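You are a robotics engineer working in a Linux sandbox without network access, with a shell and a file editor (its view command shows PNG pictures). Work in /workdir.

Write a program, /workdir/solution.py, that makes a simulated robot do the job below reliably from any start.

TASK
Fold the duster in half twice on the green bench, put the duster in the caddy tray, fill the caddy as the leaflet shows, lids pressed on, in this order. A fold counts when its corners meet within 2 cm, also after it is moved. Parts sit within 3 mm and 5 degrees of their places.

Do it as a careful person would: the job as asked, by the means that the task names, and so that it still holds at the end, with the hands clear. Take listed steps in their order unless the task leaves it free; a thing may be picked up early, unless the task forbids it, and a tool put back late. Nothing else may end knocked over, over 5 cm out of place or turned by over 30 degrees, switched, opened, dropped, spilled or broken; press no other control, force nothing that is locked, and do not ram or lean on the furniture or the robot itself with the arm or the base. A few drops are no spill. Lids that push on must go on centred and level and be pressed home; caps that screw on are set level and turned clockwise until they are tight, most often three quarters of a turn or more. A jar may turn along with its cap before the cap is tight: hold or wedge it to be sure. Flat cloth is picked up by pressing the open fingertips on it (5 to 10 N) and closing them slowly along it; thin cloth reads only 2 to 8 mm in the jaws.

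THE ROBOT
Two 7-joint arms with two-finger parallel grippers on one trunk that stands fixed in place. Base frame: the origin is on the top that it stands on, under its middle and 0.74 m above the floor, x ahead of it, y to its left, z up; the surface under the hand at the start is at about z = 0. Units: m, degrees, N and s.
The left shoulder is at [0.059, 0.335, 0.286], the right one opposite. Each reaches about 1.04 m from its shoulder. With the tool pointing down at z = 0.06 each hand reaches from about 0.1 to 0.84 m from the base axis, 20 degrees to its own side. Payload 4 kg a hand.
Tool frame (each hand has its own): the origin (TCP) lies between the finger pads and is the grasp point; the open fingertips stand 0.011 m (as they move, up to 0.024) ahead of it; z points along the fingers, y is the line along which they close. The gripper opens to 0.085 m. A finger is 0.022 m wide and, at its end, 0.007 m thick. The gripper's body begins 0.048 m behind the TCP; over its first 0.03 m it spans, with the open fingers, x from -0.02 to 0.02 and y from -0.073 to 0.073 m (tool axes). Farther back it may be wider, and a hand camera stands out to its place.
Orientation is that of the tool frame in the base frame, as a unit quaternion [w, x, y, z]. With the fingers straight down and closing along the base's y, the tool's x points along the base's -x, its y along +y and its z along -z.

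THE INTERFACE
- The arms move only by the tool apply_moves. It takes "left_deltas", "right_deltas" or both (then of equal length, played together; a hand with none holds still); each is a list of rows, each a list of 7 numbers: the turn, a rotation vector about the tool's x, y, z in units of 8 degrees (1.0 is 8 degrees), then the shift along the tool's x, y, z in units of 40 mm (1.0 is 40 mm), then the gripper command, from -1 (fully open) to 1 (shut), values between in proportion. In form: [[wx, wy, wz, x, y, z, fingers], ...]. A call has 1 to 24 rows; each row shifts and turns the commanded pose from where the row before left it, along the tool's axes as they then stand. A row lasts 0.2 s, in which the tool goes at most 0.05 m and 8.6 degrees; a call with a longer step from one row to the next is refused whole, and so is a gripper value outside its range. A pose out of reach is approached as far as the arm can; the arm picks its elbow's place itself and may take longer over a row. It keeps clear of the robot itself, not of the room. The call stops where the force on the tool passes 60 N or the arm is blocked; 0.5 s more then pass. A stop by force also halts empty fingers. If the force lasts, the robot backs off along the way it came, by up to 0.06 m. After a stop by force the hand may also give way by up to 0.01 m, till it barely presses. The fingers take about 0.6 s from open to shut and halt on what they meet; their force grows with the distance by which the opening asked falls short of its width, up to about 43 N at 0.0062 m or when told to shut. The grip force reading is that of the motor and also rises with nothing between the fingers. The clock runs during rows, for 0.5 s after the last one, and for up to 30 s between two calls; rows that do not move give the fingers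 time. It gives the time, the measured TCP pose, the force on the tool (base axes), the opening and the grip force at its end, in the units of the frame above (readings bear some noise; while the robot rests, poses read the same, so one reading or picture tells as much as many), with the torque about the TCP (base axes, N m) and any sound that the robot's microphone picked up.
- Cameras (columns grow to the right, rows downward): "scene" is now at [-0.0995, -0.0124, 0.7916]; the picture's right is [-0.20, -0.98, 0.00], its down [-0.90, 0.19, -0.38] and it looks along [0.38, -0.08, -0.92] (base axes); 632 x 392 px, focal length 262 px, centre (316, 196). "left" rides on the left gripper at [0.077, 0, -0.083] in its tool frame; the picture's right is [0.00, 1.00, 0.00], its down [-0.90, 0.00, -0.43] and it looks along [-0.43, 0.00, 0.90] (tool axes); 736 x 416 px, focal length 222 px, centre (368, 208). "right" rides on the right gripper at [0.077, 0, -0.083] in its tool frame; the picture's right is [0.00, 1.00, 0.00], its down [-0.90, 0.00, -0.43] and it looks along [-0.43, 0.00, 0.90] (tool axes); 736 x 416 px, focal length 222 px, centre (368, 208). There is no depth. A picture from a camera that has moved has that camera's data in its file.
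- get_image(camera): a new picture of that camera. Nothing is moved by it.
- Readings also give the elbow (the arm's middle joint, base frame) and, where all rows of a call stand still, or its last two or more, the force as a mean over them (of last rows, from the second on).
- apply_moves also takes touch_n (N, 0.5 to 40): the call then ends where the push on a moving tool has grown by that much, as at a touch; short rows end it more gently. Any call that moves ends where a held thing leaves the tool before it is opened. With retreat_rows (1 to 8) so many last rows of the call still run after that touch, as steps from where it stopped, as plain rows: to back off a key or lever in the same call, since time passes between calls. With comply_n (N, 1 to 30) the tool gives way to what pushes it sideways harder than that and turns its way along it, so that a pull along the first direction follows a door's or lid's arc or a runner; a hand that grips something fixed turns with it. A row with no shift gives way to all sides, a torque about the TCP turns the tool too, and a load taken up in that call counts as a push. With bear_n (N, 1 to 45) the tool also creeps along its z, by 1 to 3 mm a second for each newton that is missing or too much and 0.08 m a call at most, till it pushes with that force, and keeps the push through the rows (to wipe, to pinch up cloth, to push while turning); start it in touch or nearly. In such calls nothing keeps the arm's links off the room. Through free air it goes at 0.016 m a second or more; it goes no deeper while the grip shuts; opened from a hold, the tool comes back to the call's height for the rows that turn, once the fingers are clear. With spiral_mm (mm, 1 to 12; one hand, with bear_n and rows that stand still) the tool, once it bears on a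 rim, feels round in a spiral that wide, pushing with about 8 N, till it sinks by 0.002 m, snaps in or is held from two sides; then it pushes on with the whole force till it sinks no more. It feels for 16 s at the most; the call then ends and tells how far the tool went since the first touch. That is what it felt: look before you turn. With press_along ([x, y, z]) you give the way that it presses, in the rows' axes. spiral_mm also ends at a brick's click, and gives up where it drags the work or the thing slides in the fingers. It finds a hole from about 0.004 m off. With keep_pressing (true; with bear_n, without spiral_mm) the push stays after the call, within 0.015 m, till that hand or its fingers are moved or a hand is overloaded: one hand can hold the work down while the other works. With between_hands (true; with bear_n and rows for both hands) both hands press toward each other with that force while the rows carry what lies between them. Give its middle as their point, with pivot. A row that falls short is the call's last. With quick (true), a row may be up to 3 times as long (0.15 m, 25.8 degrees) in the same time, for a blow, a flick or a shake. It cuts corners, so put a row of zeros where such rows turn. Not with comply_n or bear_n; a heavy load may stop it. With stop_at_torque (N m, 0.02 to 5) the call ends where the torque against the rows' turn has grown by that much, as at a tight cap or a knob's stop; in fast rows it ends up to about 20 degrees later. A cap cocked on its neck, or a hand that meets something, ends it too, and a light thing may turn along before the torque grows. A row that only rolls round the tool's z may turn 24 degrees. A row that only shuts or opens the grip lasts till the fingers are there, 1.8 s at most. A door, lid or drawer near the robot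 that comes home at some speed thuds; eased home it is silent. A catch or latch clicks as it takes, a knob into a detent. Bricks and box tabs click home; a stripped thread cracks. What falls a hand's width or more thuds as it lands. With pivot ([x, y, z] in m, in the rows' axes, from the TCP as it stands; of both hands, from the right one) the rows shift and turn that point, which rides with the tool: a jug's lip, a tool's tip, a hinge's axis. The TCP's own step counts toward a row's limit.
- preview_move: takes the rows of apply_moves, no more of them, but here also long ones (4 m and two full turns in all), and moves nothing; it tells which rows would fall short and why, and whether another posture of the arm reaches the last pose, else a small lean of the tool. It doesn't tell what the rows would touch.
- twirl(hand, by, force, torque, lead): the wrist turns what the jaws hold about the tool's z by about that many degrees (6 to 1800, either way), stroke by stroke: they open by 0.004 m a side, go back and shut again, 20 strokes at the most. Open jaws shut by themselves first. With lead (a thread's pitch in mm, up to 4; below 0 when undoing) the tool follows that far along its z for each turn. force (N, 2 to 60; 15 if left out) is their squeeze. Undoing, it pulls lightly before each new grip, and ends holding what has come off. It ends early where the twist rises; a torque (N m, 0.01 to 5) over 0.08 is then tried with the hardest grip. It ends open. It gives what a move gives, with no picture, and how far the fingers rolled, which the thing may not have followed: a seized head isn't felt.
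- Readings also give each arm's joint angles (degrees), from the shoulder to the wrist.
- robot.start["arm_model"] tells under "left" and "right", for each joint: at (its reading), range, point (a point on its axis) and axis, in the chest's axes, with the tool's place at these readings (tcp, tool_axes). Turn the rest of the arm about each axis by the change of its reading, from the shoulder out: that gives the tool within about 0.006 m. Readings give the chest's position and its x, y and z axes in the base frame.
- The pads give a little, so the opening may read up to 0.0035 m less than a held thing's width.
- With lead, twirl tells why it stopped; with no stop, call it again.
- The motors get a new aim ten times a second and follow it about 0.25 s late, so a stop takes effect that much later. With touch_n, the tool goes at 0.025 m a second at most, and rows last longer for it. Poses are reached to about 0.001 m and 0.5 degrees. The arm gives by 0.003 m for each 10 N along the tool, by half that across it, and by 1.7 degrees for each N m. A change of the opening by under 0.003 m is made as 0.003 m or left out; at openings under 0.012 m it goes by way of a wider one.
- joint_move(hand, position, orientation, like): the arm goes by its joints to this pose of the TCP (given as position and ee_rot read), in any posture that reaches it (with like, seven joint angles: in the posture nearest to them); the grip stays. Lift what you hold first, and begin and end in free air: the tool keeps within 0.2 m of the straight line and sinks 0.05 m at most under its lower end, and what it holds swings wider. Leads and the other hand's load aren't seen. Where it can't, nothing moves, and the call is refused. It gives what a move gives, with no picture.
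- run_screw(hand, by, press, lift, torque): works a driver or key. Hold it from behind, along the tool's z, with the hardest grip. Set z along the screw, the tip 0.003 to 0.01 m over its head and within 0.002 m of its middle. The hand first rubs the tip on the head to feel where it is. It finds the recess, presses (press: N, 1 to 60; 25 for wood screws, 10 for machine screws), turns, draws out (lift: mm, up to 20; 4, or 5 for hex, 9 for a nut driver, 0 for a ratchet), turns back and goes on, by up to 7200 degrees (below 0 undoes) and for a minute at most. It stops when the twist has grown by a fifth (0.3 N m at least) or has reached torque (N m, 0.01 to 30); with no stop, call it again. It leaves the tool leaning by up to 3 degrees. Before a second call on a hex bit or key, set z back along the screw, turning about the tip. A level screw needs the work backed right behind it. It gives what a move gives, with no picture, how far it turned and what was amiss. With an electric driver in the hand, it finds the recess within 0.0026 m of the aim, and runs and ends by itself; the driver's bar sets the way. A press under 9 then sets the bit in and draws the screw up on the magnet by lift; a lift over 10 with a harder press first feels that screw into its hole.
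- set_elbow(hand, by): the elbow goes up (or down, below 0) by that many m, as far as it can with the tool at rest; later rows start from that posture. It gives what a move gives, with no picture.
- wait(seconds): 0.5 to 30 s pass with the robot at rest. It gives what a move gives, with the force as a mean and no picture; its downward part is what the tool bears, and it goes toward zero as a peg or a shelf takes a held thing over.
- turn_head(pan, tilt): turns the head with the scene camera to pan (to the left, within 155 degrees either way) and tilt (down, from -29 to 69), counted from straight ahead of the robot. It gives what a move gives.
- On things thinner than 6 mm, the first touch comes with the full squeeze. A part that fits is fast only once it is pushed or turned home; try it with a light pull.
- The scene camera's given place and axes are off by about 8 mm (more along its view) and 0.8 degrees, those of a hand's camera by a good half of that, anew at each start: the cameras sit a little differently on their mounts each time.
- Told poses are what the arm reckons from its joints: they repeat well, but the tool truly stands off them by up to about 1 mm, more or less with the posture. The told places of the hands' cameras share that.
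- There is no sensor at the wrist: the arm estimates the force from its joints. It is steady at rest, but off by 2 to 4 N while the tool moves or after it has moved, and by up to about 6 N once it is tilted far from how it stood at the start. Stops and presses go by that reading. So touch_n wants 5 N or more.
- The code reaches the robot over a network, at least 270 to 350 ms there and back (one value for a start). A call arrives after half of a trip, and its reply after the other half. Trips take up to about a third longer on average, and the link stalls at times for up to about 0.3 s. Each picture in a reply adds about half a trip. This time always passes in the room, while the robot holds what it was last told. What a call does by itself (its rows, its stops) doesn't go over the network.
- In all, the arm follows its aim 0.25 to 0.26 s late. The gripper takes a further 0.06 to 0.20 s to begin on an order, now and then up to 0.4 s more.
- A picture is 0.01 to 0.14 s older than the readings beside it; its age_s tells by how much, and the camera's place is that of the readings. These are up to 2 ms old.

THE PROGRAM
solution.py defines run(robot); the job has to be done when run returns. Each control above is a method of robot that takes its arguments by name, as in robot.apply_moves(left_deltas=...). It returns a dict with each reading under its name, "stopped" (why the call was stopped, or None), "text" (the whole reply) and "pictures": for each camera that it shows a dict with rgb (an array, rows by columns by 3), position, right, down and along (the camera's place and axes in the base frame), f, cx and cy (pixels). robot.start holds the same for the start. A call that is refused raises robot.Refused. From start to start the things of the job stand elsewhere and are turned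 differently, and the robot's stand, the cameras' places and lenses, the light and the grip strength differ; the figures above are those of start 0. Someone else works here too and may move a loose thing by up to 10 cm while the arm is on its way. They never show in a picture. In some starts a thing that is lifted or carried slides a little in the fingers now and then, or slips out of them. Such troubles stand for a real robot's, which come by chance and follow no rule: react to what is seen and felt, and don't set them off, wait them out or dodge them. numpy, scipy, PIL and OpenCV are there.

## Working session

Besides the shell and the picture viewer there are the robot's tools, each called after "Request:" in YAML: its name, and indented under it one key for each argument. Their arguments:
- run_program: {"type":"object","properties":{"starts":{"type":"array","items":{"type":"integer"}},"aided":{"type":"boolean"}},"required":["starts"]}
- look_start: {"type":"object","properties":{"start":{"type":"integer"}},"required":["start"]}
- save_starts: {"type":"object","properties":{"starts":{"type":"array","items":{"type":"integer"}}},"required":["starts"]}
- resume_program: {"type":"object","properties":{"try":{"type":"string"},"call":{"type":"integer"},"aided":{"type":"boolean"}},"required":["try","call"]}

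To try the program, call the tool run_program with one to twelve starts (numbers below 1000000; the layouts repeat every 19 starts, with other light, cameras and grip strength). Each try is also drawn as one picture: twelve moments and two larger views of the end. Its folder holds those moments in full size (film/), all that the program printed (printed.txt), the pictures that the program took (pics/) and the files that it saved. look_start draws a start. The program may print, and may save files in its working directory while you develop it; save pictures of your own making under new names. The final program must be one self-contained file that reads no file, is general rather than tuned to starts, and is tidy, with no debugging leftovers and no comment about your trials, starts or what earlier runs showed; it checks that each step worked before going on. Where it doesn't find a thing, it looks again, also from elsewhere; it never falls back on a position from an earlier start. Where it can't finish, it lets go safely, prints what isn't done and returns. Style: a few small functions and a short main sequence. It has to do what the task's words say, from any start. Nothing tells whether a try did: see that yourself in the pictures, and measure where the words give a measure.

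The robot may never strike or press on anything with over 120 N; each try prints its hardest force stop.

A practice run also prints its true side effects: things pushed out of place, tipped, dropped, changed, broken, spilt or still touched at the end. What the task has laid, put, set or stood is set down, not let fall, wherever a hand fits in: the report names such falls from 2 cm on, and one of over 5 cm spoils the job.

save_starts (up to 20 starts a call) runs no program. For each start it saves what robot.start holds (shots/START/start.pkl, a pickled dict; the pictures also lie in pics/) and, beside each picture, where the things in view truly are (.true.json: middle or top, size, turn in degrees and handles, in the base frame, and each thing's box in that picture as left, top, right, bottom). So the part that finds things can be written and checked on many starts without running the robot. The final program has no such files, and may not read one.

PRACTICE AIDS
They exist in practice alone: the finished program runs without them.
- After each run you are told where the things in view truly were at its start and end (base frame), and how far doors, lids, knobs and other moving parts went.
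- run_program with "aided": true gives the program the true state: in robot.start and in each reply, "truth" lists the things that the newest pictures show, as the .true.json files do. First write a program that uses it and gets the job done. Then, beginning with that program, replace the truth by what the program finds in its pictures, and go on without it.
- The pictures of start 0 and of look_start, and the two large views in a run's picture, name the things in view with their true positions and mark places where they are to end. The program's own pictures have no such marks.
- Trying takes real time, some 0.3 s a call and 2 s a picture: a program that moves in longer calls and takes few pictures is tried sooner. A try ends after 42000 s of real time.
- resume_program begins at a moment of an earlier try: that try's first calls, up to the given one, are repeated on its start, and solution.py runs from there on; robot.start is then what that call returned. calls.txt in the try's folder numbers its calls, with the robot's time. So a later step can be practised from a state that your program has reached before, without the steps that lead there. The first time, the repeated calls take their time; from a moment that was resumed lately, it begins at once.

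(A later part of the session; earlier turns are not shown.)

View /workdir/v/a.png

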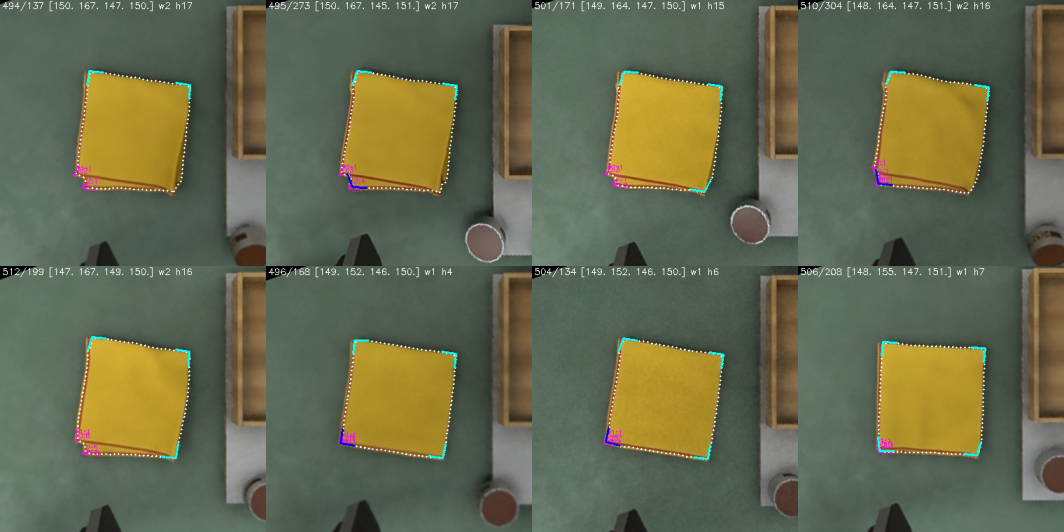

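```bash
cd /workdir; cat > dev/exp38.py <<'E'
import fcntl
def pop():
    with open('/workdir/dev/queue.txt','r+') as f:
        fcntl.flock(f,fcntl.LOCK_EX); L=f.read().splitlines(); f.seek(0); f.truncate(); f.write('\n'.join(L[1:])+'\n')
    return L[0].split()
BASE=dict(up=15,tilt=20,lo=60,f=0,zz=5,ow=75,of=5,inset=25)
def pins(rig,tag,grips):
    rig.robot.get_image(camera='left'); C,t=tc(rig); a,b=(apply(grips[h],Z*fingertip(0)) for h in HANDS); v=unit(level(a-b)); u=np.cross(v,Z)
    log('    #',tag,rig.robot.n,mm([rig.width(h)*10 for h in HANDS]),'u',mm((C-a)@u),'v',mm((C-a)@v),'z',mm(C[:,2]))
def take_both_layers(rig, grips):
    tips=dict(zip(HANDS,(apply(grips[h],Z*fingertip(0)) for h in HANDS))); d=level(tips['left']-tips['right']); v=unit(d); u=np.cross(v,Z)
    def at(hand,z,tilt=0): return shifted(about(tips[hand],spun(tilt,u))@grips[hand],z*Z/1000)
    rig.glide({'left':[at('left',50)]},.05)
    shut_on(rig, ["right"], on_top(rig, ["right"], 7))
    rig.jaws({"left": EX['lo']/1000})
    rig.glide({'right':[at('right',EX['up'],EX['tilt'])]},.05); pins(rig,'up',grips)
    rig.glide({'left':[at('left',EX['zz'])]},.05)
    with suppress(Trouble):
        if EX['f']: shut_on(rig, ["left"], on_top(rig, ["left"], EX['f']))
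        else: rig.jaws({'left':0},10); rig.play({'left':[[0]*6+[1]]})
    with suppress(Trouble): rig.glide({h:[at(h,12)] for h in HANDS},.05)
    pins(rig,'lifted',grips)
def pull_flat(rig, view):
    ends = (view.quad + np.roll(view.quad, -1, axis=0))[np.argsort(view.size)[:2]] / 2
    line = (ends[0]-ends[1])*np.sign((ends[0]-ends[1])[1]); way=unit(line); span=norm(line)-0.05-2*view.hem_depth
    start, end = holding(rig, [abreast(view.middle, 0.001, (span + pull) * way, close=False) for pull in (0, SIDE-norm(line)+2*view.hem_depth)])
    come_down(rig, view, start, [end], 0)
    log('ACT W')
    wipe(rig, end, 0.02)
    return view.middle
def fold_again(rig, view):
    todo=pop()
    for k,args in enumerate(todo):
        log('ACT',args); EX.update(BASE); EX.update({a.split('=')[0]:float(a.split('=')[1]) for a in args.split(',')}); EX['n']=0
        ends = (view.quad + np.roll(view.quad, -1, axis=0))[np.argsort(view.size)[2:]] / 2
        ends, end = ends[np.argsort(ends @ view.folds().sum(axis=0))], beside(rig, (rig.room.board[0, 3] + 0.39) / 2, 0.31)
        grips, up, down, off = halving(rig, ends + np.outer([-EX['inset']/1000, 0.012], unit(ends[0] - ends[1])), end, 88)
        come_down(rig, view, grips, up + down + off, .045)
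        take_both_layers(rig, grips)
        if k==len(todo)-1: break
        with suppress(Slipped): rig.glide({h:[shifted(grips[h],.004*Z)] for h in HANDS},.05)
        rub(rig, HANDS, EX['ow']/1000, on_top(rig, HANDS, EX['of']))
        with suppress(Slipped): rig.glide({h: [shifted(rig.tool(h), 0.02 * Z)] for h in HANDS}, 0.05)
        rig.glide({h: [raised(rig.tool(h), 0.085)] for h in HANDS}, 0.08)
        view=overview(rig,view.middle); vnote(rig,view); pins(rig,'opened',grips)
        if view.layers!=2 or view.hem_depth>.013 or np.sort(view.size)[2]<.289:
            view=overview(rig,pull_flat(rig,view)); vnote(rig,view); pins(rig,'wiped',grips)
            if view.waviness>.02 or np.sort(view.size)[2]<.28: raise SystemExit
    lay(rig, up, down, off)
    vnote(rig,overview(rig,end + 0.06 * heading(170)))
    raise SystemExit
_advance=advance
def advance(rig,view,attempt):
    try: return _advance(rig,view,attempt)
    except Trouble as t:
        if view.layers==2: log('TROUBLE',t); raise SystemExit
        raise
_faf=flatten_and_fold
def flatten_and_fold(rig,view,attempt):
    if view.layers==2: log('TROUBLE noroom'); raise SystemExit
    return _faf(rig,view,attempt)
EX['n']=10
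E
python3 - <<'E'
V=['lo=60,zz=8.5','lo=40,zz=6','lo=39,f=5','lo=32,zz=6']
L=[]
for i in range(12):
    o=[V[(i+k)%4] for k in range(4)]
    if i>=8: o[1]='lo=60,zz=4.5'
    L.append(' '.join(o))
open('/workdir/dev/queue.txt','w').write('\n'.join(L)+'\n')
E
bash dev/build.sh dev/notes.py dev/exp16.py dev/exp38.py; cat dev/queue.txt | head -3
```

```text
DUPLICATES ['overview', 'take_both_layers', 'fold_again', 'flatten_and_fold', 'advance', 'fill_caddy', 'run', 'EX']
lo=60,zz=8.5 lo=40,zz=6 lo=39,f=5 lo=32,zz=6
lo=40,zz=6 lo=39,f=5 lo=32,zz=6 lo=60,zz=8.5
lo=39,f=5 lo=32,zz=6 lo=60,zz=8.5 lo=40,zz=6
```

Request:
run_program:
  starts: [228,234,236,238,241,242,247,253,255,257,260,261]
  aided: true

```text
start 228: the program ran to its end; ended at 620 s after 250 calls; force stops 0; side effects: none; picture: runs/107_start228/film.png
truly, at the start (base frame, m): duster middle [0.365, 0.42, 0.017], its own corners [[0.29, 0.347, 0.012], [0.268, 0.432, 0.014], [0.429, 0.43, 0.001], [0.409, 0.327, 0.001]], 25% lying open; green bench top [0.375, -0.085, 0.0], turned 90.0 degrees; caddy tray top [0.415, -0.028, 0.018], turned 90.0 degrees; small oil bottle middle [0.147, -0.386, 0.015], turned -90.0 degrees; small cleaner bottle middle [0.269, -0.431, 0.015], turned 180.0 degrees; small cream bottle middle [0.278, -0.203, 0.053], turned 119.0 degrees; polish tin middle [0.195, 0.052, 0.022], turned -177.0 degrees; polish tin middle [0.272, -0.048, 0.026], turned 83.0 degrees; shine brush middle [0.187, -0.301, 0.023], turned 127.0 degrees; polish knob middle [0.357, -0.447, 0.014], turned -37.0 degrees; polish lid middle [0.466, -0.357, 0.017], turned 21.0 degrees; polish lid middle [0.201, -0.122, 0.016], turned -10.0 degrees; care caddy middle [0.415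, -0.107, 0.026], turned -90.0 degrees; caddy board middle [0.365, -0.155, 0.006], turned -90.0 degrees; caddy leaflet middle [0.664, -0.065, 0.133], turned -93.0 degrees
truly, at the end (base frame, m): duster middle [0.395, 0.275, 0.002], its own corners [[0.247, 0.195, 0.003], [0.425, 0.428, 0.003], [0.435, 0.435, 0.001], [0.251, 0.205, 0.001]], 52% lying open; green bench top [0.375, -0.085, 0.0], turned 90.0 degrees; caddy tray top [0.415, -0.028, 0.018], turned 90.0 degrees; small oil bottle middle [0.147, -0.386, 0.015], turned -90.0 degrees; small cleaner bottle middle [0.269, -0.431, 0.015], turned 180.0 degrees; small cream bottle middle [0.278, -0.203, 0.053], turned 119.0 degrees; polish tin middle [0.195, 0.052, 0.022], turned -177.0 degrees; polish tin middle [0.272, -0.048, 0.026], turned 83.0 degrees; shine brush middle [0.187, -0.301, 0.023], turned 127.0 degrees; polish knob middle [0.357, -0.447, 0.014], turned -37.0 degrees; polish lid middle [0.466, -0.357, 0.017], turned 21.0 degrees; polish lid middle [0.201, -0.122, 0.016], turned -10.0 degrees; care caddy middle [0.415, -0.107, 0.026], turned -90.0 degrees; caddy board middle [0.365, -0.155, 0.006], turned -90.0 degrees; caddy leaflet middle [0.664, -0.065, 0.133], turned -93.0 degrees; leather coin purse middle [0.405, 0.596, 0.008], turned -4.0 degrees
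truly, parts that move: brown mailer right inner wall turns from 90 (shut) to 0 (open) degrees: 0 at the start, 0 to 0 on the way, 0 at the end; brown mailer right lid wing turns from 90 (shut) to 0 (open) degrees: 0 at the start, 0 to 0 on the way, 0 at the end; brown mailer right wall top turns from 90 (shut) to 0 (open) degrees: 0 at the start, 0 to 0 on the way, 0 at the end

start 234: the program ran to its end; ended at 511 s after 210 calls; force stops 0; side effects: none; picture: runs/107_start234/film.png
truly, at the start (base frame, m): duster middle [0.351, 0.312, 0.018], its own corners [[0.27, 0.253, 0.003], [0.262, 0.338, 0.017], [0.457, 0.339, 0.001], [0.426, 0.237, 0.001]], 25% lying open; green bench top [0.375, -0.185, 0.0], turned 90.0 degrees; caddy tray top [0.415, -0.128, 0.018], turned 90.0 degrees; small oil bottle middle [0.218, -0.531, 0.015], turned 0.0 degrees; small cleaner bottle middle [0.213, -0.439, 0.053], turned -131.0 degrees; small cream bottle middle [0.378, -0.417, 0.053], turned -77.0 degrees; polish tin middle [0.216, -0.031, 0.026], turned -171.0 degrees; polish tin middle [0.275, -0.105, 0.026], turned -167.0 degrees; shine brush middle [0.443, -0.52, 0.014], turned 6.0 degrees; polish knob middle [0.312, -0.48, 0.035], turned 154.0 degrees; polish lid middle [0.24, -0.338, 0.017], turned 67.0 degrees; polish lid middle [0.2, -0.24, 0.015], turned 103.0 degrees; care caddy middle [0.415, -0.207, 0.026], turned -90.0 degrees; caddy board middle [0.365, -0.255, 0.006], turned -90.0 degrees; caddy leaflet middle [0.652, -0.183, 0.133], turned -89.0 degrees
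truly, at the end (base frame, m): duster middle [0.391, 0.235, 0.003], its own corners [[0.244, 0.167, 0.003], [0.444, 0.382, 0.003], [0.446, 0.388, 0.001], [0.245, 0.168, 0.001]], 49% lying open; green bench top [0.375, -0.185, 0.0], turned 90.0 degrees; caddy tray top [0.415, -0.128, 0.018], turned 90.0 degrees; small cleaner bottle middle [0.213, -0.439, 0.053], turned -131.0 degrees; polish tin middle [0.216, -0.031, 0.026], turned -171.0 degrees; polish tin middle [0.275, -0.105, 0.026], turned -167.0 degrees; shine brush middle [0.443, -0.52, 0.014], turned 6.0 degrees; polish lid middle [0.24, -0.338, 0.017], turned 67.0 degrees; polish lid middle [0.2, -0.24, 0.015], turned 103.0 degrees; leather coin purse middle [0.405, 0.496, 0.008], turned -4.0 degrees; balm tin middle [0.275, 0.496, 0.008], turned -85.0 degrees; brown mailer right outer wall middle [0.277, 0.671, 0.002], turned to -0.0 degrees (shut 90.0, open 0.0); care caddy middle [0.415, -0.207, 0.026], turned -90.0 degrees; caddy leaflet middle [0.652, -0.183, 0.133], turned -89.0 degrees
truly, parts that move: brown mailer right inner wall turns from 90 (shut) to 0 (open) degrees: 0 at the start, 0 to 0 on the way, 0 at the end; brown mailer right wall top turns from 90 (shut) to 0 (open) degrees: 0 at the start, 0 to 0 on the way, 0 at the end; brown mailer right lid wing turns from 90 (shut) to 0 (open) degrees: 0 at the start, 0 to 0 on the way, 0 at the end; brown mailer right outer wall turns from 90 (shut) to 0 (open) degrees: -0 at the start, -0 to -0 on the way, -0 at the end

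start 236: the program ran to its end; ended at 687 s after 284 calls; force stops 0; side effects: none; picture: runs/107_start236/film.png
truly, at the start (base frame, m): duster middle [0.329, 0.331, 0.017], its own corners [[0.239, 0.271, 0.006], [0.24, 0.351, 0.009], [0.41, 0.35, 0.001], [0.349, 0.234, 0.001]], 25% lying open; green bench top [0.375, -0.185, 0.0], turned 90.0 degrees; caddy tray top [0.415, -0.128, 0.018], turned 90.0 degrees; small oil bottle middle [0.452, -0.418, 0.053], turned -179.0 degrees; small cleaner bottle middle [0.504, -0.44, 0.053], turned -78.0 degrees; small cream bottle middle [0.315, -0.532, 0.015], turned -176.0 degrees; polish tin middle [0.256, -0.041, 0.026], turned -117.0 degrees; polish tin middle [0.25, -0.145, 0.026], turned -90.0 degrees; polish knob middle [0.373, -0.43, 0.035], turned 89.0 degrees; polish lid middle [0.221, -0.317, 0.017], turned -162.0 degrees; polish lid middle [0.214, -0.237, 0.017], turned 175.0 degrees; care caddy middle [0.415, -0.207, 0.026], turned -90.0 degrees; caddy board middle [0.365, -0.255, 0.006], turned -90.0 degrees; caddy leaflet middle [0.675, -0.188, 0.133], turned -90.0 degrees
truly, at the end (base frame, m): duster middle [0.342, 0.113, 0.004], its own corners [[0.272, 0.186, 0.004], [0.289, 0.185, 0.001], [0.269, 0.185, 0.001], [0.269, 0.183, 0.003]], 26% lying open; green bench top [0.375, -0.185, 0.0], turned 90.0 degrees; caddy tray top [0.415, -0.128, 0.018], turned 90.0 degrees; small oil bottle middle [0.452, -0.418, 0.053], turned -179.0 degrees; small cleaner bottle middle [0.504, -0.44, 0.053], turned -78.0 degrees; small cream bottle middle [0.315, -0.532, 0.015], turned -176.0 degrees; polish tin middle [0.256, -0.041, 0.026], turned -117.0 degrees; polish tin middle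 [0.25, -0.145, 0.026], turned -90.0 degrees; polish knob middle [0.373, -0.43, 0.035], turned 89.0 degrees; polish lid middle [0.221, -0.317, 0.017], turned -162.0 degrees; polish lid middle [0.214, -0.237, 0.017], turned 175.0 degrees; care caddy middle [0.415, -0.207, 0.026], turned -90.0 degrees; caddy board middle [0.365, -0.255, 0.006], turned -90.0 degrees; caddy leaflet middle [0.675, -0.188, 0.133], turned -90.0 degrees
truly, parts that move: brown mailer right inner wall turns from 90 (shut) to 0 (open) degrees: 0 at the start, 0 to 0 on the way, 0 at the end; brown mailer right outer wall turns from 90 (shut) to 0 (open) degrees: -0 at the start, -0 to -0 on the way, -0 at the end; brown mailer right wall top turns from 90 (shut) to 0 (open) degrees: 0 at the start, 0 to 0 on the way, 0 at the end

start 238: the program ran to its end; ended at 438 s after 198 calls; force stops 0; side effects: none; picture: runs/107_start238/film.png
truly, at the start (base frame, m): duster middle [0.441, 0.405, 0.019], its own corners [[0.345, 0.358, 0.005], [0.352, 0.431, 0.021], [0.513, 0.407, 0.001], [0.47, 0.313, 0.001]], 22% lying open; green bench top [0.375, -0.085, 0.0], turned 90.0 degrees; caddy tray top [0.415, -0.028, 0.018], turned 90.0 degrees; small oil bottle middle [0.475, -0.448, 0.015], turned -1.0 degrees; small cleaner bottle middle [0.471, -0.32, 0.053], turned -169.0 degrees; small cream bottle middle [0.401, -0.351, 0.053], turned 106.0 degrees; polish tin middle [0.228, 0.046, 0.026], turned 33.0 degrees; polish tin middle [0.195, -0.053, 0.022], turned -79.0 degrees; shine brush middle [0.222, -0.296, 0.028], turned 14.0 degrees; polish knob middle [0.265, -0.365, 0.035], turned 45.0 degrees; polish lid middle [0.199, -0.215, 0.015], turned -52.0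 degrees; polish lid middle [0.208, -0.129, 0.017], turned -83.0 degrees; care caddy middle [0.415, -0.107, 0.026], turned -90.0 degrees; caddy board middle [0.365, -0.155, 0.006], turned -90.0 degrees; caddy leaflet middle [0.66, -0.137, 0.133], turned -85.0 degrees
truly, at the end (base frame, m): duster middle [0.397, 0.288, 0.002], its own corners [[0.247, 0.219, 0.003], [0.437, 0.443, 0.005], [0.437, 0.446, 0.001], [0.25, 0.221, 0.001]], 51% lying open; green bench top [0.375, -0.085, 0.0], turned 90.0 degrees; caddy tray top [0.415, -0.028, 0.018], turned 90.0 degrees; small oil bottle middle [0.475, -0.448, 0.015], turned -1.0 degrees; small cleaner bottle middle [0.471, -0.32, 0.053], turned -169.0 degrees; small cream bottle middle [0.401, -0.351, 0.053], turned 106.0 degrees; polish tin middle [0.228, 0.046, 0.026], turned 33.0 degrees; polish tin middle [0.195, -0.053, 0.022], turned -79.0 degrees; shine brush middle [0.222, -0.296, 0.028], turned 14.0 degrees; polish knob middle [0.265, -0.365, 0.035], turned 45.0 degrees; polish lid middle [0.199, -0.215, 0.015], turned -52.0 degrees; polish lid middle [0.208, -0.129, 0.017], turned -83.0 degrees; care caddy middle [0.415, -0.107, 0.026], turned -90.0 degrees; caddy board middle [0.365, -0.155, 0.006], turned -90.0 degrees; caddy leaflet middle [0.66, -0.137, 0.133], turned -85.0 degrees; leather coin purse middle [0.405, 0.596, 0.008], turned -4.0 degrees
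truly, parts that move: brown mailer right inner wall turns from 90 (shut) to 0 (open) degrees: 0 at the start, 0 to 0 on the way, 0 at the end; brown mailer right wall top turns from 90 (shut) to 0 (open) degrees: 0 at the start, 0 to 0 on the way, 0 at the end; brown mailer right lid wing turns from 90 (shut) to 0 (open) degrees: 0 at the start, 0 to 0 on the way, 0 at the end

start 241: the program ran to its end; ended at 464 s after 188 calls; force stops 0; side effects: none; picture: runs/107_start241/film.png
truly, at the start (base frame, m): duster middle [0.453, 0.41, 0.02], its own corners [[0.364, 0.356, 0.011], [0.371, 0.443, 0.003], [0.518, 0.391, 0.001], [0.481, 0.317, 0.001]], 21% lying open; green bench top [0.375, -0.085, 0.0], turned 90.0 degrees; caddy tray top [0.415, -0.028, 0.018], turned 90.0 degrees; small oil bottle middle [0.475, -0.372, 0.053], turned 134.0 degrees; small cleaner bottle middle [0.365, -0.335, 0.053], turned 68.0 degrees; small cream bottle middle [0.164, -0.337, 0.015], turned 89.0 degrees; polish tin middle [0.271, 0.028, 0.026], turned -87.0 degrees; polish tin middle [0.195, 0.014, 0.022], turned -17.0 degrees; shine brush middle [0.276, -0.332, 0.028], turned 4.0 degrees; polish knob middle [0.318, -0.459, 0.014], turned 170.0 degrees; polish lid middle [0.25, -0.217, 0.017], turned 90.0 degrees; polish lid middle [0.215, -0.116, 0.017], turned -87.0 degrees; caddy leaflet middle [0.65, -0.174, 0.133], turned -89.0 degrees; care caddy middle [0.415, -0.107, 0.026], turned -90.0 degrees; caddy board middle [0.365, -0.155, 0.006], turned -90.0 degrees; leather coin purse middle [0.405, 0.596, 0.008], turned -4.0 degrees
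truly, at the end (base frame, m): duster middle [0.399, 0.284, 0.002], its own corners [[0.248, 0.219, 0.003], [0.446, 0.438, 0.003], [0.444, 0.44, 0.001], [0.247, 0.22, 0.001]], 52% lying open; green bench top [0.375, -0.085, 0.0], turned 90.0 degrees; caddy tray top [0.415, -0.028, 0.018], turned 90.0 degrees; small oil bottle middle [0.475, -0.372, 0.053], turned 134.0 degrees; small cleaner bottle middle [0.365, -0.335, 0.053], turned 68.0 degrees; small cream bottle middle [0.164, -0.337, 0.015], turned 89.0 degrees; polish tin middle [0.271, 0.028, 0.026], turned -87.0 degrees; polish tin middle [0.195, 0.014, 0.022], turned -17.0 degrees; shine brush middle [0.276, -0.332, 0.028], turned 4.0 degrees; polish knob middle [0.318, -0.459, 0.014], turned 170.0 degrees; polish lid middle [0.25, -0.217, 0.017], turned 90.0 degrees; polish lid middle [0.215, -0.116, 0.017], turned -87.0 degrees; care caddy middle [0.415, -0.107, 0.026], turned -90.0 degrees; caddy board middle [0.365, -0.155, 0.006], turned -90.0 degrees; caddy leaflet middle [0.65, -0.174, 0.133], turned -89.0 degrees; leather coin purse middle [0.405, 0.596, 0.008], turned -4.0 degrees
truly, parts that move: brown mailer right inner wall turns from 90 (shut) to 0 (open) degrees: 0 at the start, 0 to 0 on the way, 0 at the end; brown mailer right outer wall turns from 90 (shut) to 0 (open) degrees: -0 at the start, -0 to -0 on the way, -0 at the end; brown mailer right wall top turns from 90 (shut) to 0 (open) degrees: 0 at the start, 0 to 0 on the way, 0 at the end

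start 242: the program ran to its end; ended at 733 s after 284 calls; force stops 0; side effects: none; picture: runs/107_start242/film.png
truly, at the start (base frame, m): duster middle [0.422, 0.319, 0.019], its own corners [[0.34, 0.262, 0.001], [0.331, 0.354, 0.009], [0.495, 0.312, 0.001], [0.468, 0.227, 0.001]], 25% lying open; green bench top [0.375, -0.185, 0.0], turned 90.0 degrees; caddy tray top [0.415, -0.128, 0.018], turned 90.0 degrees; small oil bottle middle [0.413, -0.546, 0.015], turned 0.0 degrees; small cleaner bottle middle [0.236, -0.42, 0.053], turned -17.0 degrees; small cream bottle middle [0.351, -0.425, 0.053], turned -45.0 degrees; polish tin middle [0.24, -0.041, 0.026], turned 76.0 degrees; polish tin middle [0.248, -0.127, 0.026], turned 31.0 degrees; shine brush middle [0.191, -0.473, 0.024], turned -3.0 degrees; polish knob middle [0.283, -0.546, 0.014], turned 8.0 degrees; polish lid middle [0.217, -0.323, 0.017], turned 165.0 degrees; polish lid middle [0.261, -0.221, 0.017], turned 140.0 degrees; caddy leaflet middle [0.671, -0.16, 0.133], turned -92.0 degrees; care caddy middle [0.415, -0.207, 0.026], turned -90.0 degrees; caddy board middle [0.365, -0.255, 0.006], turned -90.0 degrees
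truly, at the end (base frame, m): duster middle [0.342, 0.111, 0.004], its own corners [[0.273, 0.187, 0.003], [0.286, 0.182, 0.001], [0.27, 0.181, 0.001], [0.271, 0.184, 0.002]], 26% lying open; green bench top [0.375, -0.185, 0.0], turned 90.0 degrees; caddy tray top [0.415, -0.128, 0.018], turned 90.0 degrees; small oil bottle middle [0.413, -0.546, 0.015], turned 0.0 degrees; small cleaner bottle middle [0.236, -0.42, 0.053], turned -17.0 degrees; small cream bottle middle [0.351, -0.425, 0.053], turned -45.0 degrees; polish tin middle [0.24, -0.041, 0.026], turned 76.0 degrees; polish tin middle [0.248, -0.127, 0.026], turned 31.0 degrees; shine brush middle [0.191, -0.473, 0.024], turned -3.0 degrees; polish knob middle [0.283, -0.546, 0.014], turned 8.0 degrees; polish lid middle [0.217, -0.323, 0.017], turned 165.0 degrees; polish lid middle [0.261, -0.221, 0.017], turned 140.0 degrees; care caddy middle [0.415, -0.207, 0.026], turned -90.0 degrees; caddy board middle [0.365, -0.255, 0.006], turned -90.0 degrees; caddy leaflet middle [0.671, -0.16, 0.133], turned -92.0 degrees
truly, parts that move: brown mailer right inner wall turns from 90 (shut) to 0 (open) degrees: 0 at the start, 0 to 0 on the way, 0 at the end; brown mailer right wall top turns from 90 (shut) to 0 (open) degrees: 0 at the start, 0 to 0 on the way, 0 at the end; brown mailer right lid wing turns from 90 (shut) to 0 (open) degrees: 0 at the start, 0 to 0 on the way, 0 at the end; brown mailer right outer wall turns from 90 (shut) to 0 (open) degrees: -0 at the start, -0 to -0 on the way, -0 at the end

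start 247: the program ran to its end; ended at 477 s after 201 calls; force stops 0; side effects: none; picture: runs/107_start247/film.png
truly, at the start (base frame, m): duster middle [0.365, 0.42, 0.017], its own corners [[0.29, 0.347, 0.012], [0.268, 0.432, 0.014], [0.429, 0.43, 0.001], [0.409, 0.327, 0.001]], 25% lying open; green bench top [0.375, -0.085, 0.0], turned 90.0 degrees; caddy tray top [0.415, -0.028, 0.018], turned 90.0 degrees; small oil bottle middle [0.147, -0.386, 0.015], turned -90.0 degrees; small cleaner bottle middle [0.269, -0.431, 0.015], turned 180.0 degrees; small cream bottle middle [0.278, -0.203, 0.053], turned 119.0 degrees; polish tin middle [0.195, 0.052, 0.022], turned -177.0 degrees; polish tin middle [0.272, -0.048, 0.026], turned 83.0 degrees; shine brush middle [0.187, -0.301, 0.023], turned 127.0 degrees; polish knob middle [0.357, -0.447, 0.014], turned -37.0 degrees; polish lid middle [0.466, -0.357, 0.017], turned 21.0 degrees; polish lid middle [0.201, -0.122, 0.016], turned -10.0 degrees; care caddy middle [0.415, -0.107, 0.026], turned -90.0 degrees; caddy board middle [0.365, -0.155, 0.006], turned -90.0 degrees; caddy leaflet middle [0.664, -0.065, 0.133], turned -93.0 degrees
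truly, at the end (base frame, m): duster middle [0.397, 0.281, 0.002], its own corners [[0.251, 0.204, 0.002], [0.433, 0.438, 0.003], [0.431, 0.44, 0.001], [0.25, 0.207, 0.001]], 52% lying open; green bench top [0.375, -0.085, 0.0], turned 90.0 degrees; caddy tray top [0.415, -0.028, 0.018], turned 90.0 degrees; small oil bottle middle [0.147, -0.386, 0.015], turned -90.0 degrees; small cleaner bottle middle [0.269, -0.431, 0.015], turned 180.0 degrees; small cream bottle middle [0.278, -0.203, 0.053], turned 119.0 degrees; polish tin middle [0.195, 0.052, 0.022], turned -177.0 degrees; polish tin middle [0.272, -0.048, 0.026], turned 83.0 degrees; shine brush middle [0.187, -0.301, 0.023], turned 127.0 degrees; polish knob middle [0.357, -0.447, 0.014], turned -37.0 degrees; polish lid middle [0.466, -0.357, 0.017], turned 21.0 degrees; polish lid middle [0.201, -0.122, 0.016], turned -10.0 degrees; care caddy middle [0.415, -0.107, 0.026], turned -90.0 degrees; caddy board middle [0.365, -0.155, 0.006], turned -90.0 degrees; caddy leaflet middle [0.664, -0.065, 0.133], turned -93.0 degrees; leather coin purse middle [0.405, 0.596, 0.008], turned -4.0 degrees
truly, parts that move: brown mailer right inner wall turns from 90 (shut) to 0 (open) degrees: 0 at the start, 0 to 0 on the way, 0 at the end; brown mailer right lid wing turns from 90 (shut) to 0 (open) degrees: 0 at the start, 0 to 0 on the way, 0 at the end; brown mailer right wall top turns from 90 (shut) to 0 (open) degrees: 0 at the start, 0 to 0 on the way, 0 at the end

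start 253: the program ran to its end; ended at 642 s after 282 calls; force stops 0; side effects: none; picture: runs/107_start253/film.png
truly, at the start (base frame, m): duster middle [0.351, 0.312, 0.018], its own corners [[0.27, 0.253, 0.003], [0.262, 0.338, 0.017], [0.457, 0.339, 0.001], [0.426, 0.236, 0.001]], 25% lying open; green bench top [0.375, -0.185, 0.0], turned 90.0 degrees; caddy tray top [0.415, -0.128, 0.018], turned 90.0 degrees; small oil bottle middle [0.218, -0.531, 0.015], turned 0.0 degrees; small cleaner bottle middle [0.213, -0.439, 0.053], turned -131.0 degrees; small cream bottle middle [0.378, -0.417, 0.053], turned -77.0 degrees; polish tin middle [0.216, -0.031, 0.026], turned -172.0 degrees; polish tin middle [0.275, -0.105, 0.026], turned -167.0 degrees; shine brush middle [0.443, -0.52, 0.014], turned 6.0 degrees; polish knob middle [0.312, -0.48, 0.035], turned 154.0 degrees; polish lid middle [0.24, -0.338, 0.017], turned 67.0 degrees; polish lid middle [0.2, -0.24, 0.015], turned 103.0 degrees; care caddy middle [0.415, -0.207, 0.026], turned -90.0 degrees; caddy board middle [0.365, -0.255, 0.006], turned -90.0 degrees; caddy leaflet middle [0.652, -0.183, 0.133], turned -89.0 degrees
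truly, at the end (base frame, m): duster middle [0.339, 0.101, 0.006], its own corners [[0.281, 0.183, 0.001], [0.307, 0.201, 0.001], [0.233, 0.119, 0.001], [0.232, 0.117, 0.002]], 32% lying open; green bench top [0.375, -0.185, 0.0], turned 90.0 degrees; caddy tray top [0.415, -0.128, 0.018], turned 90.0 degrees; small oil bottle middle [0.218, -0.531, 0.015], turned 0.0 degrees; small cleaner bottle middle [0.213, -0.439, 0.053], turned -131.0 degrees; small cream bottle middle [0.378, -0.417, 0.053], turned -77.0 degrees; polish tin middle [0.216, -0.031, 0.026], turned -172.0 degrees; polish tin middle [0.275, -0.105, 0.026], turned -167.0 degrees; shine brush middle [0.443, -0.52, 0.014], turned 6.0 degrees; polish knob middle [0.312, -0.48, 0.035], turned 154.0 degrees; polish lid middle [0.24, -0.338, 0.017], turned 67.0 degrees; polish lid middle [0.2, -0.24, 0.015], turned 103.0 degrees; care caddy middle [0.415, -0.207, 0.026], turned -90.0 degrees; caddy board middle [0.365, -0.255, 0.006], turned -90.0 degrees; caddy leaflet middle [0.652, -0.183, 0.133], turned -89.0 degrees
truly, parts that move: brown mailer right inner wall turns from 90 (shut) to 0 (open) degrees: 0 at the start, 0 to 0 on the way, 0 at the end; brown mailer right wall top turns from 90 (shut) to 0 (open) degrees: 0 at the start, 0 to 0 on the way, 0 at the end; brown mailer right lid wing turns from 90 (shut) to 0 (open) degrees: 0 at the start, 0 to 0 on the way, 0 at the end

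start 255: the program ran to its end; ended at 652 s after 264 calls; force stops 0; side effects: none; picture: runs/107_start255/film.png
truly, at the start (base frame, m): duster middle [0.329, 0.331, 0.017], its own corners [[0.239, 0.271, 0.006], [0.24, 0.351, 0.009], [0.41, 0.35, 0.001], [0.349, 0.234, 0.001]], 25% lying open; green bench top [0.375, -0.185, 0.0], turned 90.0 degrees; caddy tray top [0.415, -0.128, 0.018], turned 90.0 degrees; small oil bottle middle [0.452, -0.418, 0.053], turned -179.0 degrees; small cleaner bottle middle [0.504, -0.44, 0.053], turned -78.0 degrees; small cream bottle middle [0.315, -0.532, 0.015], turned -176.0 degrees; polish tin middle [0.256, -0.041, 0.026], turned -117.0 degrees; polish tin middle [0.25, -0.145, 0.026], turned -90.0 degrees; shine brush middle [0.165, -0.433, 0.014], turned 77.0 degrees; polish knob middle [0.373, -0.43, 0.035], turned 89.0 degrees; polish lid middle [0.221, -0.317, 0.017], turned -162.0 degrees; polish lid middle [0.214, -0.237, 0.017], turned 175.0 degrees; care caddy middle [0.415, -0.207, 0.026], turned -90.0 degrees
truly, at the end (base frame, m): duster middle [0.356, 0.112, 0.005], its own corners [[0.299, 0.196, 0.001], [0.322, 0.202, 0.001], [0.254, 0.138, 0.001], [0.254, 0.145, 0.001]], 31% lying open; green bench top [0.375, -0.185, 0.0], turned 90.0 degrees; caddy tray top [0.415, -0.128, 0.018], turned 90.0 degrees; small oil bottle middle [0.452, -0.418, 0.053], turned -179.0 degrees; small cleaner bottle middle [0.504, -0.44, 0.053], turned -78.0 degrees; small cream bottle middle [0.315, -0.532, 0.015], turned -176.0 degrees; polish tin middle [0.256, -0.041, 0.026], turned -117.0 degrees; polish tin middle [0.25, -0.145, 0.026], turned -90.0 degrees; polish knob middle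 [0.373, -0.43, 0.035], turned 89.0 degrees; polish lid middle [0.221, -0.317, 0.017], turned -162.0 degrees; polish lid middle [0.214, -0.237, 0.017], turned 175.0 degrees; care caddy middle [0.415, -0.207, 0.026], turned -90.0 degrees; caddy board middle [0.365, -0.255, 0.006], turned -90.0 degrees; caddy leaflet middle [0.675, -0.188, 0.133], turned -90.0 degrees
truly, parts that move: brown mailer right inner wall turns from 90 (shut) to 0 (open) degrees: 0 at the start, 0 to 0 on the way, 0 at the end; brown mailer right wall top turns from 90 (shut) to 0 (open) degrees: 0 at the start, 0 to 0 on the way, 0 at the end; brown mailer right lid wing turns from 90 (shut) to 0 (open) degrees: 0 at the start, 0 to 0 on the way, 0 at the end

start 257: the program ran to its end; ended at 624 s after 279 calls; force stops 0; side effects: none; picture: runs/107_start257/film.png
truly, at the start (base frame, m): duster middle [0.442, 0.405, 0.019], its own corners [[0.345, 0.358, 0.005], [0.353, 0.431, 0.021], [0.513, 0.407, 0.001], [0.47, 0.313, 0.001]], 22% lying open; green bench top [0.375, -0.085, 0.0], turned 90.0 degrees; caddy tray top [0.415, -0.028, 0.018], turned 90.0 degrees; small oil bottle middle [0.474, -0.448, 0.015], turned -1.0 degrees; small cleaner bottle middle [0.471, -0.32, 0.053], turned -169.0 degrees; small cream bottle middle [0.401, -0.351, 0.053], turned 106.0 degrees; polish tin middle [0.228, 0.046, 0.026], turned 33.0 degrees; polish tin middle [0.194, -0.053, 0.022], turned -79.0 degrees; shine brush middle [0.222, -0.296, 0.028], turned 14.0 degrees; polish knob middle [0.265, -0.365, 0.035], turned 45.0 degrees; polish lid middle [0.198, -0.215, 0.015], turned -52.0 degrees; polish lid middle [0.208, -0.129, 0.017], turned -84.0 degrees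; care caddy middle [0.415, -0.107, 0.026], turned -90.0 degrees; caddy board middle [0.365, -0.155, 0.006], turned -90.0 degrees; caddy leaflet middle [0.66, -0.137, 0.133], turned -85.0 degrees
truly, at the end (base frame, m): duster middle [0.336, 0.193, 0.009], its own corners [[0.277, 0.28, 0.001], [0.302, 0.299, 0.001], [0.237, 0.195, 0.009], [0.249, 0.198, 0.013]], 30% lying open; green bench top [0.375, -0.085, 0.0], turned 90.0 degrees; caddy tray top [0.415, -0.028, 0.018], turned 90.0 degrees; small oil bottle middle [0.474, -0.448, 0.015], turned -1.0 degrees; small cleaner bottle middle [0.471, -0.32, 0.053], turned -169.0 degrees; small cream bottle middle [0.401, -0.351, 0.053], turned 106.0 degrees; polish tin middle [0.228, 0.046, 0.026], turned 33.0 degrees; polish tin middle [0.194, -0.053, 0.022], turned -79.0 degrees; shine brush middle [0.222, -0.296, 0.028], turned 14.0 degrees; polish knob middle [0.265, -0.365, 0.035], turned 45.0 degrees; polish lid middle [0.198, -0.215, 0.015], turned -52.0 degrees; polish lid middle [0.208, -0.129, 0.017], turned -84.0 degrees; care caddy middle [0.415, -0.107, 0.026], turned -90.0 degrees; caddy board middle [0.365, -0.155, 0.006], turned -90.0 degrees; caddy leaflet middle [0.66, -0.137, 0.133], turned -85.0 degrees
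truly, parts that move: brown mailer right inner wall turns from 90 (shut) to 0 (open) degrees: 0 at the start, 0 to 0 on the way, 0 at the end; brown mailer right wall top turns from 90 (shut) to 0 (open) degrees: 0 at the start, 0 to 0 on the way, 0 at the end; brown mailer right outer wall turns from 90 (shut) to 0 (open) degrees: -0 at the start, -0 to -0 on the way, -0 at the end

start 260: the program ran to its end; ended at 665 s after 266 calls; force stops 0; side effects: none; picture: runs/107_start260/film.png
truly, at the start (base frame, m): duster middle [0.453, 0.41, 0.02], its own corners [[0.364, 0.356, 0.011], [0.371, 0.443, 0.003], [0.518, 0.391, 0.001], [0.481, 0.316, 0.001]], 21% lying open; green bench top [0.375, -0.085, 0.0], turned 90.0 degrees; caddy tray top [0.415, -0.028, 0.018], turned 90.0 degrees; small oil bottle middle [0.475, -0.372, 0.053], turned 134.0 degrees; small cleaner bottle middle [0.365, -0.335, 0.053], turned 68.0 degrees; small cream bottle middle [0.164, -0.337, 0.015], turned 89.0 degrees; polish tin middle [0.271, 0.028, 0.026], turned -87.0 degrees; polish tin middle [0.195, 0.014, 0.022], turned -17.0 degrees; shine brush middle [0.276, -0.332, 0.028], turned 4.0 degrees; polish knob middle [0.318, -0.459, 0.014], turned 170.0 degrees; polish lid middle [0.25, -0.217, 0.017], turned 90.0 degrees; polish lid middle [0.215, -0.116, 0.017], turned -87.0 degrees; care caddy middle [0.415, -0.107, 0.026], turned -90.0 degrees; caddy board middle [0.365, -0.155, 0.006], turned -90.0 degrees; caddy leaflet middle [0.65, -0.174, 0.133], turned -89.0 degrees
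truly, at the end (base frame, m): duster middle [0.356, 0.208, 0.005], its own corners [[0.294, 0.287, 0.001], [0.322, 0.301, 0.001], [0.267, 0.216, 0.001], [0.279, 0.229, 0.036]], 30% lying open; green bench top [0.375, -0.085, 0.0], turned 90.0 degrees; caddy tray top [0.415, -0.028, 0.018], turned 90.0 degrees; small oil bottle middle [0.475, -0.372, 0.053], turned 134.0 degrees; small cleaner bottle middle [0.365, -0.335, 0.053], turned 68.0 degrees; small cream bottle middle [0.164, -0.337, 0.015], turned 89.0 degrees; polish tin middle [0.271, 0.028, 0.026], turned -87.0 degrees; polish tin middle [0.195, 0.014, 0.022], turned -17.0 degrees; shine brush middle [0.276, -0.332, 0.028], turned 4.0 degrees; polish knob middle [0.318, -0.459, 0.014], turned 170.0 degrees; polish lid middle [0.25, -0.217, 0.017], turned 90.0 degrees; polish lid middle [0.215, -0.116, 0.017], turned -87.0 degrees; care caddy middle [0.415, -0.107, 0.026], turned -90.0 degrees; caddy board middle [0.365, -0.155, 0.006], turned -90.0 degrees; caddy leaflet middle [0.65, -0.174, 0.133], turned -89.0 degrees
truly, parts that move: brown mailer right inner wall turns from 90 (shut) to 0 (open) degrees: 0 at the start, 0 to 0 on the way, 0 at the end; brown mailer right outer wall turns from 90 (shut) to 0 (open) degrees: -0 at the start, -0 to -0 on the way, -0 at the end; brown mailer right wall top turns from 90 (shut) to 0 (open) degrees: 0 at the start, 0 to 0 on the way, 0 at the end

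start 261: the program ran to its end; ended at 632 s after 248 calls; force stops 0; side effects: none; picture: runs/107_start261/film.png
truly, at the start (base frame, m): duster middle [0.422, 0.318, 0.019], its own corners [[0.34, 0.262, 0.001], [0.331, 0.354, 0.009], [0.495, 0.312, 0.001], [0.468, 0.226, 0.001]], 25% lying open; green bench top [0.375, -0.185, 0.0], turned 90.0 degrees; caddy tray top [0.415, -0.128, 0.018], turned 90.0 degrees; small oil bottle middle [0.413, -0.547, 0.015], turned 0.0 degrees; small cleaner bottle middle [0.236, -0.42, 0.053], turned -17.0 degrees; small cream bottle middle [0.351, -0.425, 0.053], turned -45.0 degrees; polish tin middle [0.24, -0.041, 0.026], turned 76.0 degrees; polish tin middle [0.248, -0.127, 0.026], turned 31.0 degrees; shine brush middle [0.19, -0.473, 0.024], turned -4.0 degrees; polish knob middle [0.282, -0.546, 0.014], turned 8.0 degrees; polish lid middle [0.217, -0.323, 0.017], turned 165.0 degrees; polish lid middle [0.261, -0.221, 0.017], turned 140.0 degrees; care caddy middle [0.415, -0.207, 0.026], turned -90.0 degrees; caddy board middle [0.365, -0.255, 0.006], turned -90.0 degrees; caddy leaflet middle [0.671, -0.161, 0.133], turned -92.0 degrees
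truly, at the end (base frame, m): duster middle [0.342, 0.112, 0.004], its own corners [[0.272, 0.186, 0.004], [0.287, 0.181, 0.001], [0.269, 0.181, 0.001], [0.269, 0.181, 0.003]], 26% lying open; green bench top [0.375, -0.185, 0.0], turned 90.0 degrees; caddy tray top [0.415, -0.128, 0.018], turned 90.0 degrees; small oil bottle middle [0.413, -0.547, 0.015], turned 0.0 degrees; small cleaner bottle middle [0.236, -0.42, 0.053], turned -17.0 degrees; small cream bottle middle [0.351, -0.425, 0.053], turned -45.0 degrees; polish tin middle [0.24, -0.041, 0.026], turned 76.0 degrees; polish tin middle [0.248, -0.127, 0.026], turned 31.0 degrees; shine brush middle [0.19, -0.473, 0.024], turned -4.0 degrees; polish knob middle [0.282, -0.546, 0.014], turned 8.0 degrees; polish lid middle [0.217, -0.323, 0.017], turned 165.0 degrees; polish lid middle [0.261, -0.221, 0.017], turned 140.0 degrees; care caddy middle [0.415, -0.207, 0.026], turned -90.0 degrees; caddy board middle [0.365, -0.255, 0.006], turned -90.0 degrees; caddy leaflet middle [0.671, -0.161, 0.133], turned -92.0 degrees
truly, parts that move: brown mailer right inner wall turns from 90 (shut) to 0 (open) degrees: 0 at the start, 0 to 0 on the way, 0 at the end; brown mailer right wall top turns from 90 (shut) to 0 (open) degrees: 0 at the start, 0 to 0 on the way, 0 at the end; brown mailer right outer wall turns from 90 (shut) to 0 (open) degrees: -0 at the start, -0 to -0 on the way, -0 at the end; brown mailer right lid wing turns from 90 (shut) to 0 (open) degrees: 0 at the start, 0 to 0 on the way, 0 at the end
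```

```bash
cd /workdir; cat > dev/p38.py <<'E'
import sys,re,glob
for run in sorted(glob.glob(f'runs/{sys.argv[1]}_start*')):
    out=''; on=False
    for l in open(run+'/log.txt'):
        if m:=re.search(r'ACT (\S*=\S*)',l): out+='\n   '+m[1]+':'; on=True
        elif m:=re.search(r'# (\w+) (\d+) (\S+) u (\S+) v (\S+) z (\S+)',l):
            u=str([abs(x) for x in eval(m[4])]).replace(' ','')
            out+=f' {m[1][:2]}'+(f'{m[2]}{m[3]}' if m[1]=='lifted' else '')+u
        elif on and (m:=re.search(r'VIEW.* L (\w+) .*hem (\d+).*GAP (\d+)',l)): out+=f' L{m[1]} GAP {m[3]}'
        elif m:=re.search('(TROUBLE|CRASH).*',l): out+=' '+m[0][:50]
    print(run[-3:],out)
E
python3 dev/p38.py 107
```

```text
228 
   lo=60,zz=8.5: up[145,141,141,144] li125[39,36][132,133,134,132] op[146,150,150,144] wi[149,147,148,148]
   lo=40,zz=6: up[144,139,140,141] li173[51,33][134,135,136,131] op[141,153,154,141] wi[145,151,152,142]
   lo=39,f=5: up[144,140,141,142] li221[48,33][131,117,130,129] op[149,135,149,146] wi[162,131,143,151]
   lo=32,zz=6: TROUBLE noroom
234 
   lo=40,zz=6: up[144,137,139,144] li158[40,31][125,116,128,125] op[146,144,153,144] wi[150,143,150,146]
   lo=60,zz=4.5: up[145,139,146,142] li206[40,56][134,123,131,134] TROUBLE stopped in row 4 (right hand): the held th
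236 
   lo=39,f=5: up[146,140,144,143] li162[53,43][133,118,132,131] op[151,137,148,149]
   lo=60,zz=4.5: up[146,132,144,143] li192[99,28][137,119,135,134] op[150,137,149,148]
   lo=60,zz=8.5: up[145,131,143,142] li222[31,59][134,116,131,133] op[150,133,148,148] wi[153,141,149,147]
   lo=40,zz=6: up[145,136,145,140] li270[37,53][134,120,131,133] L4 GAP 20
238 
   lo=40,zz=6: up[144,139,139,141] li121[40,26][133,132,133,131] op[138,154,154,137] wi[143,152,154,139]
   lo=39,f=5: up[142,139,140,139] li169[40,26][116,114,116,114] op[141,147,149,138] wi[147,146,149,144]
   lo=32,zz=6: TROUBLE noroom
241 
   lo=32,zz=6: up[144,142,140,146] li129[63,48][133,135,136,133] op[144,150,151,144]
   lo=60,zz=8.5: up[142,139,140,142] li159[40,32][131,133,135,132] op[143,147,150,145] wi[145,150,150,145]
   lo=40,zz=6: TROUBLE noroom
242 
   lo=60,zz=8.5: up[142,143,143,144] li144[35,59][132,133,134,133] op[145,146,147,145]
   lo=60,zz=4.5: up[143,142,143,143] li174[40,59][129,133,134,132] op[143,145,146,147] wi[148,147,147,147]
   lo=39,f=5: up[142,143,144,141] li222[64,53][120,133,134,122] op[143,150,151,144] wi[143,152,152,144]
   lo=32,zz=6: up[140,140,141,140] li270[44,55][132,135,135,132] L4 GAP 16
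247 
   lo=32,zz=6: up[145,140,140,143] li124[48,48][135,133,135,132] op[147,145,145,147] wi[152,143,143,151]
   lo=60,zz=8.5: up[144,140,140,143] li172[48,41][133,133,135,133] op[142,150,151,144] wi[149,147,147,148]
   lo=40,zz=6: TROUBLE noroom
253 
   lo=39,f=5: up[143,139,141,142] li124[44,31][131,115,130,130] op[149,127,143,148] wi[179,115,131,160]
   lo=32,zz=6: up[150,133,148,133] li172[95,31][135,118,135,131] op[148,126,148,146] wi[166,127,143,153]
   lo=60,zz=8.5: up[149,131,147,137] li220[95,44][137,117,136,134] op[152,132,148,149] wi[167,126,139,157]
   lo=40,zz=6: up[148,133,146,138] li268[99,44][136,118,136,134]
255 
   lo=32,zz=6: up[145,139,143,144] li160[47,40][133,132,135,133] op[147,146,149,146]
   lo=60,zz=4.5: up[142,135,138,141] li190[40,28][113,114,116,111] op[146,145,147,144]
   lo=40,zz=6: up[139,138,141,139] li220[40,31][114,113,116,114] op[145,144,147,143]
   lo=39,f=5: up[142,136,139,141] li250[99,31][132,120,129,132]
257 
   lo=60,zz=8.5: up[144,138,141,140] li121[52,32][134,131,133,132] op[155,125,135,154] wi[164,128,137,156]
   lo=40,zz=6: up[146,137,144,140] li169[40,52][134,119,129,131] op[150,143,147,147] wi[150,144,146,146]
   lo=39,f=5: up[145,142,144,140] li217[43,43][134,112,129,130] op[131,142,159,131] wi[147,143,153,140]
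   lo=32,zz=6: up[145,131,141,139] li265[101,29][136,119,134,134]
260 
   lo=39,f=5: up[144,140,140,144] li126[51,31][132,117,128,130] op[154,126,140,154]
   lo=32,zz=6: up[144,128,141,143] li156[99,31][136,119,135,135] op[150,125,144,149] wi[178,115,134,158]
   lo=60,zz=8.5: up[151,129,148,132] li204[95,31][134,118,137,132] op[148,126,148,145] wi[167,125,142,153]
   lo=40,zz=6: up[147,128,145,136] li252[95,31][138,118,136,134]
261 
   lo=40,zz=6: up[141,140,141,141] li126[47,27][116,114,116,112] op[146,144,145,142] wi[148,147,148,144]
   lo=39,f=5: up[141,138,140,137] li174[45,32][118,114,114,116] op[146,145,146,143]
   lo=32,zz=6: up[140,138,139,137] li204[35,55][134,131,133,132] op[149,144,144,149]
   lo=60,zz=8.5: up[141,139,141,140] li234[55,47][135,132,133,134] L4 GAP 18
```

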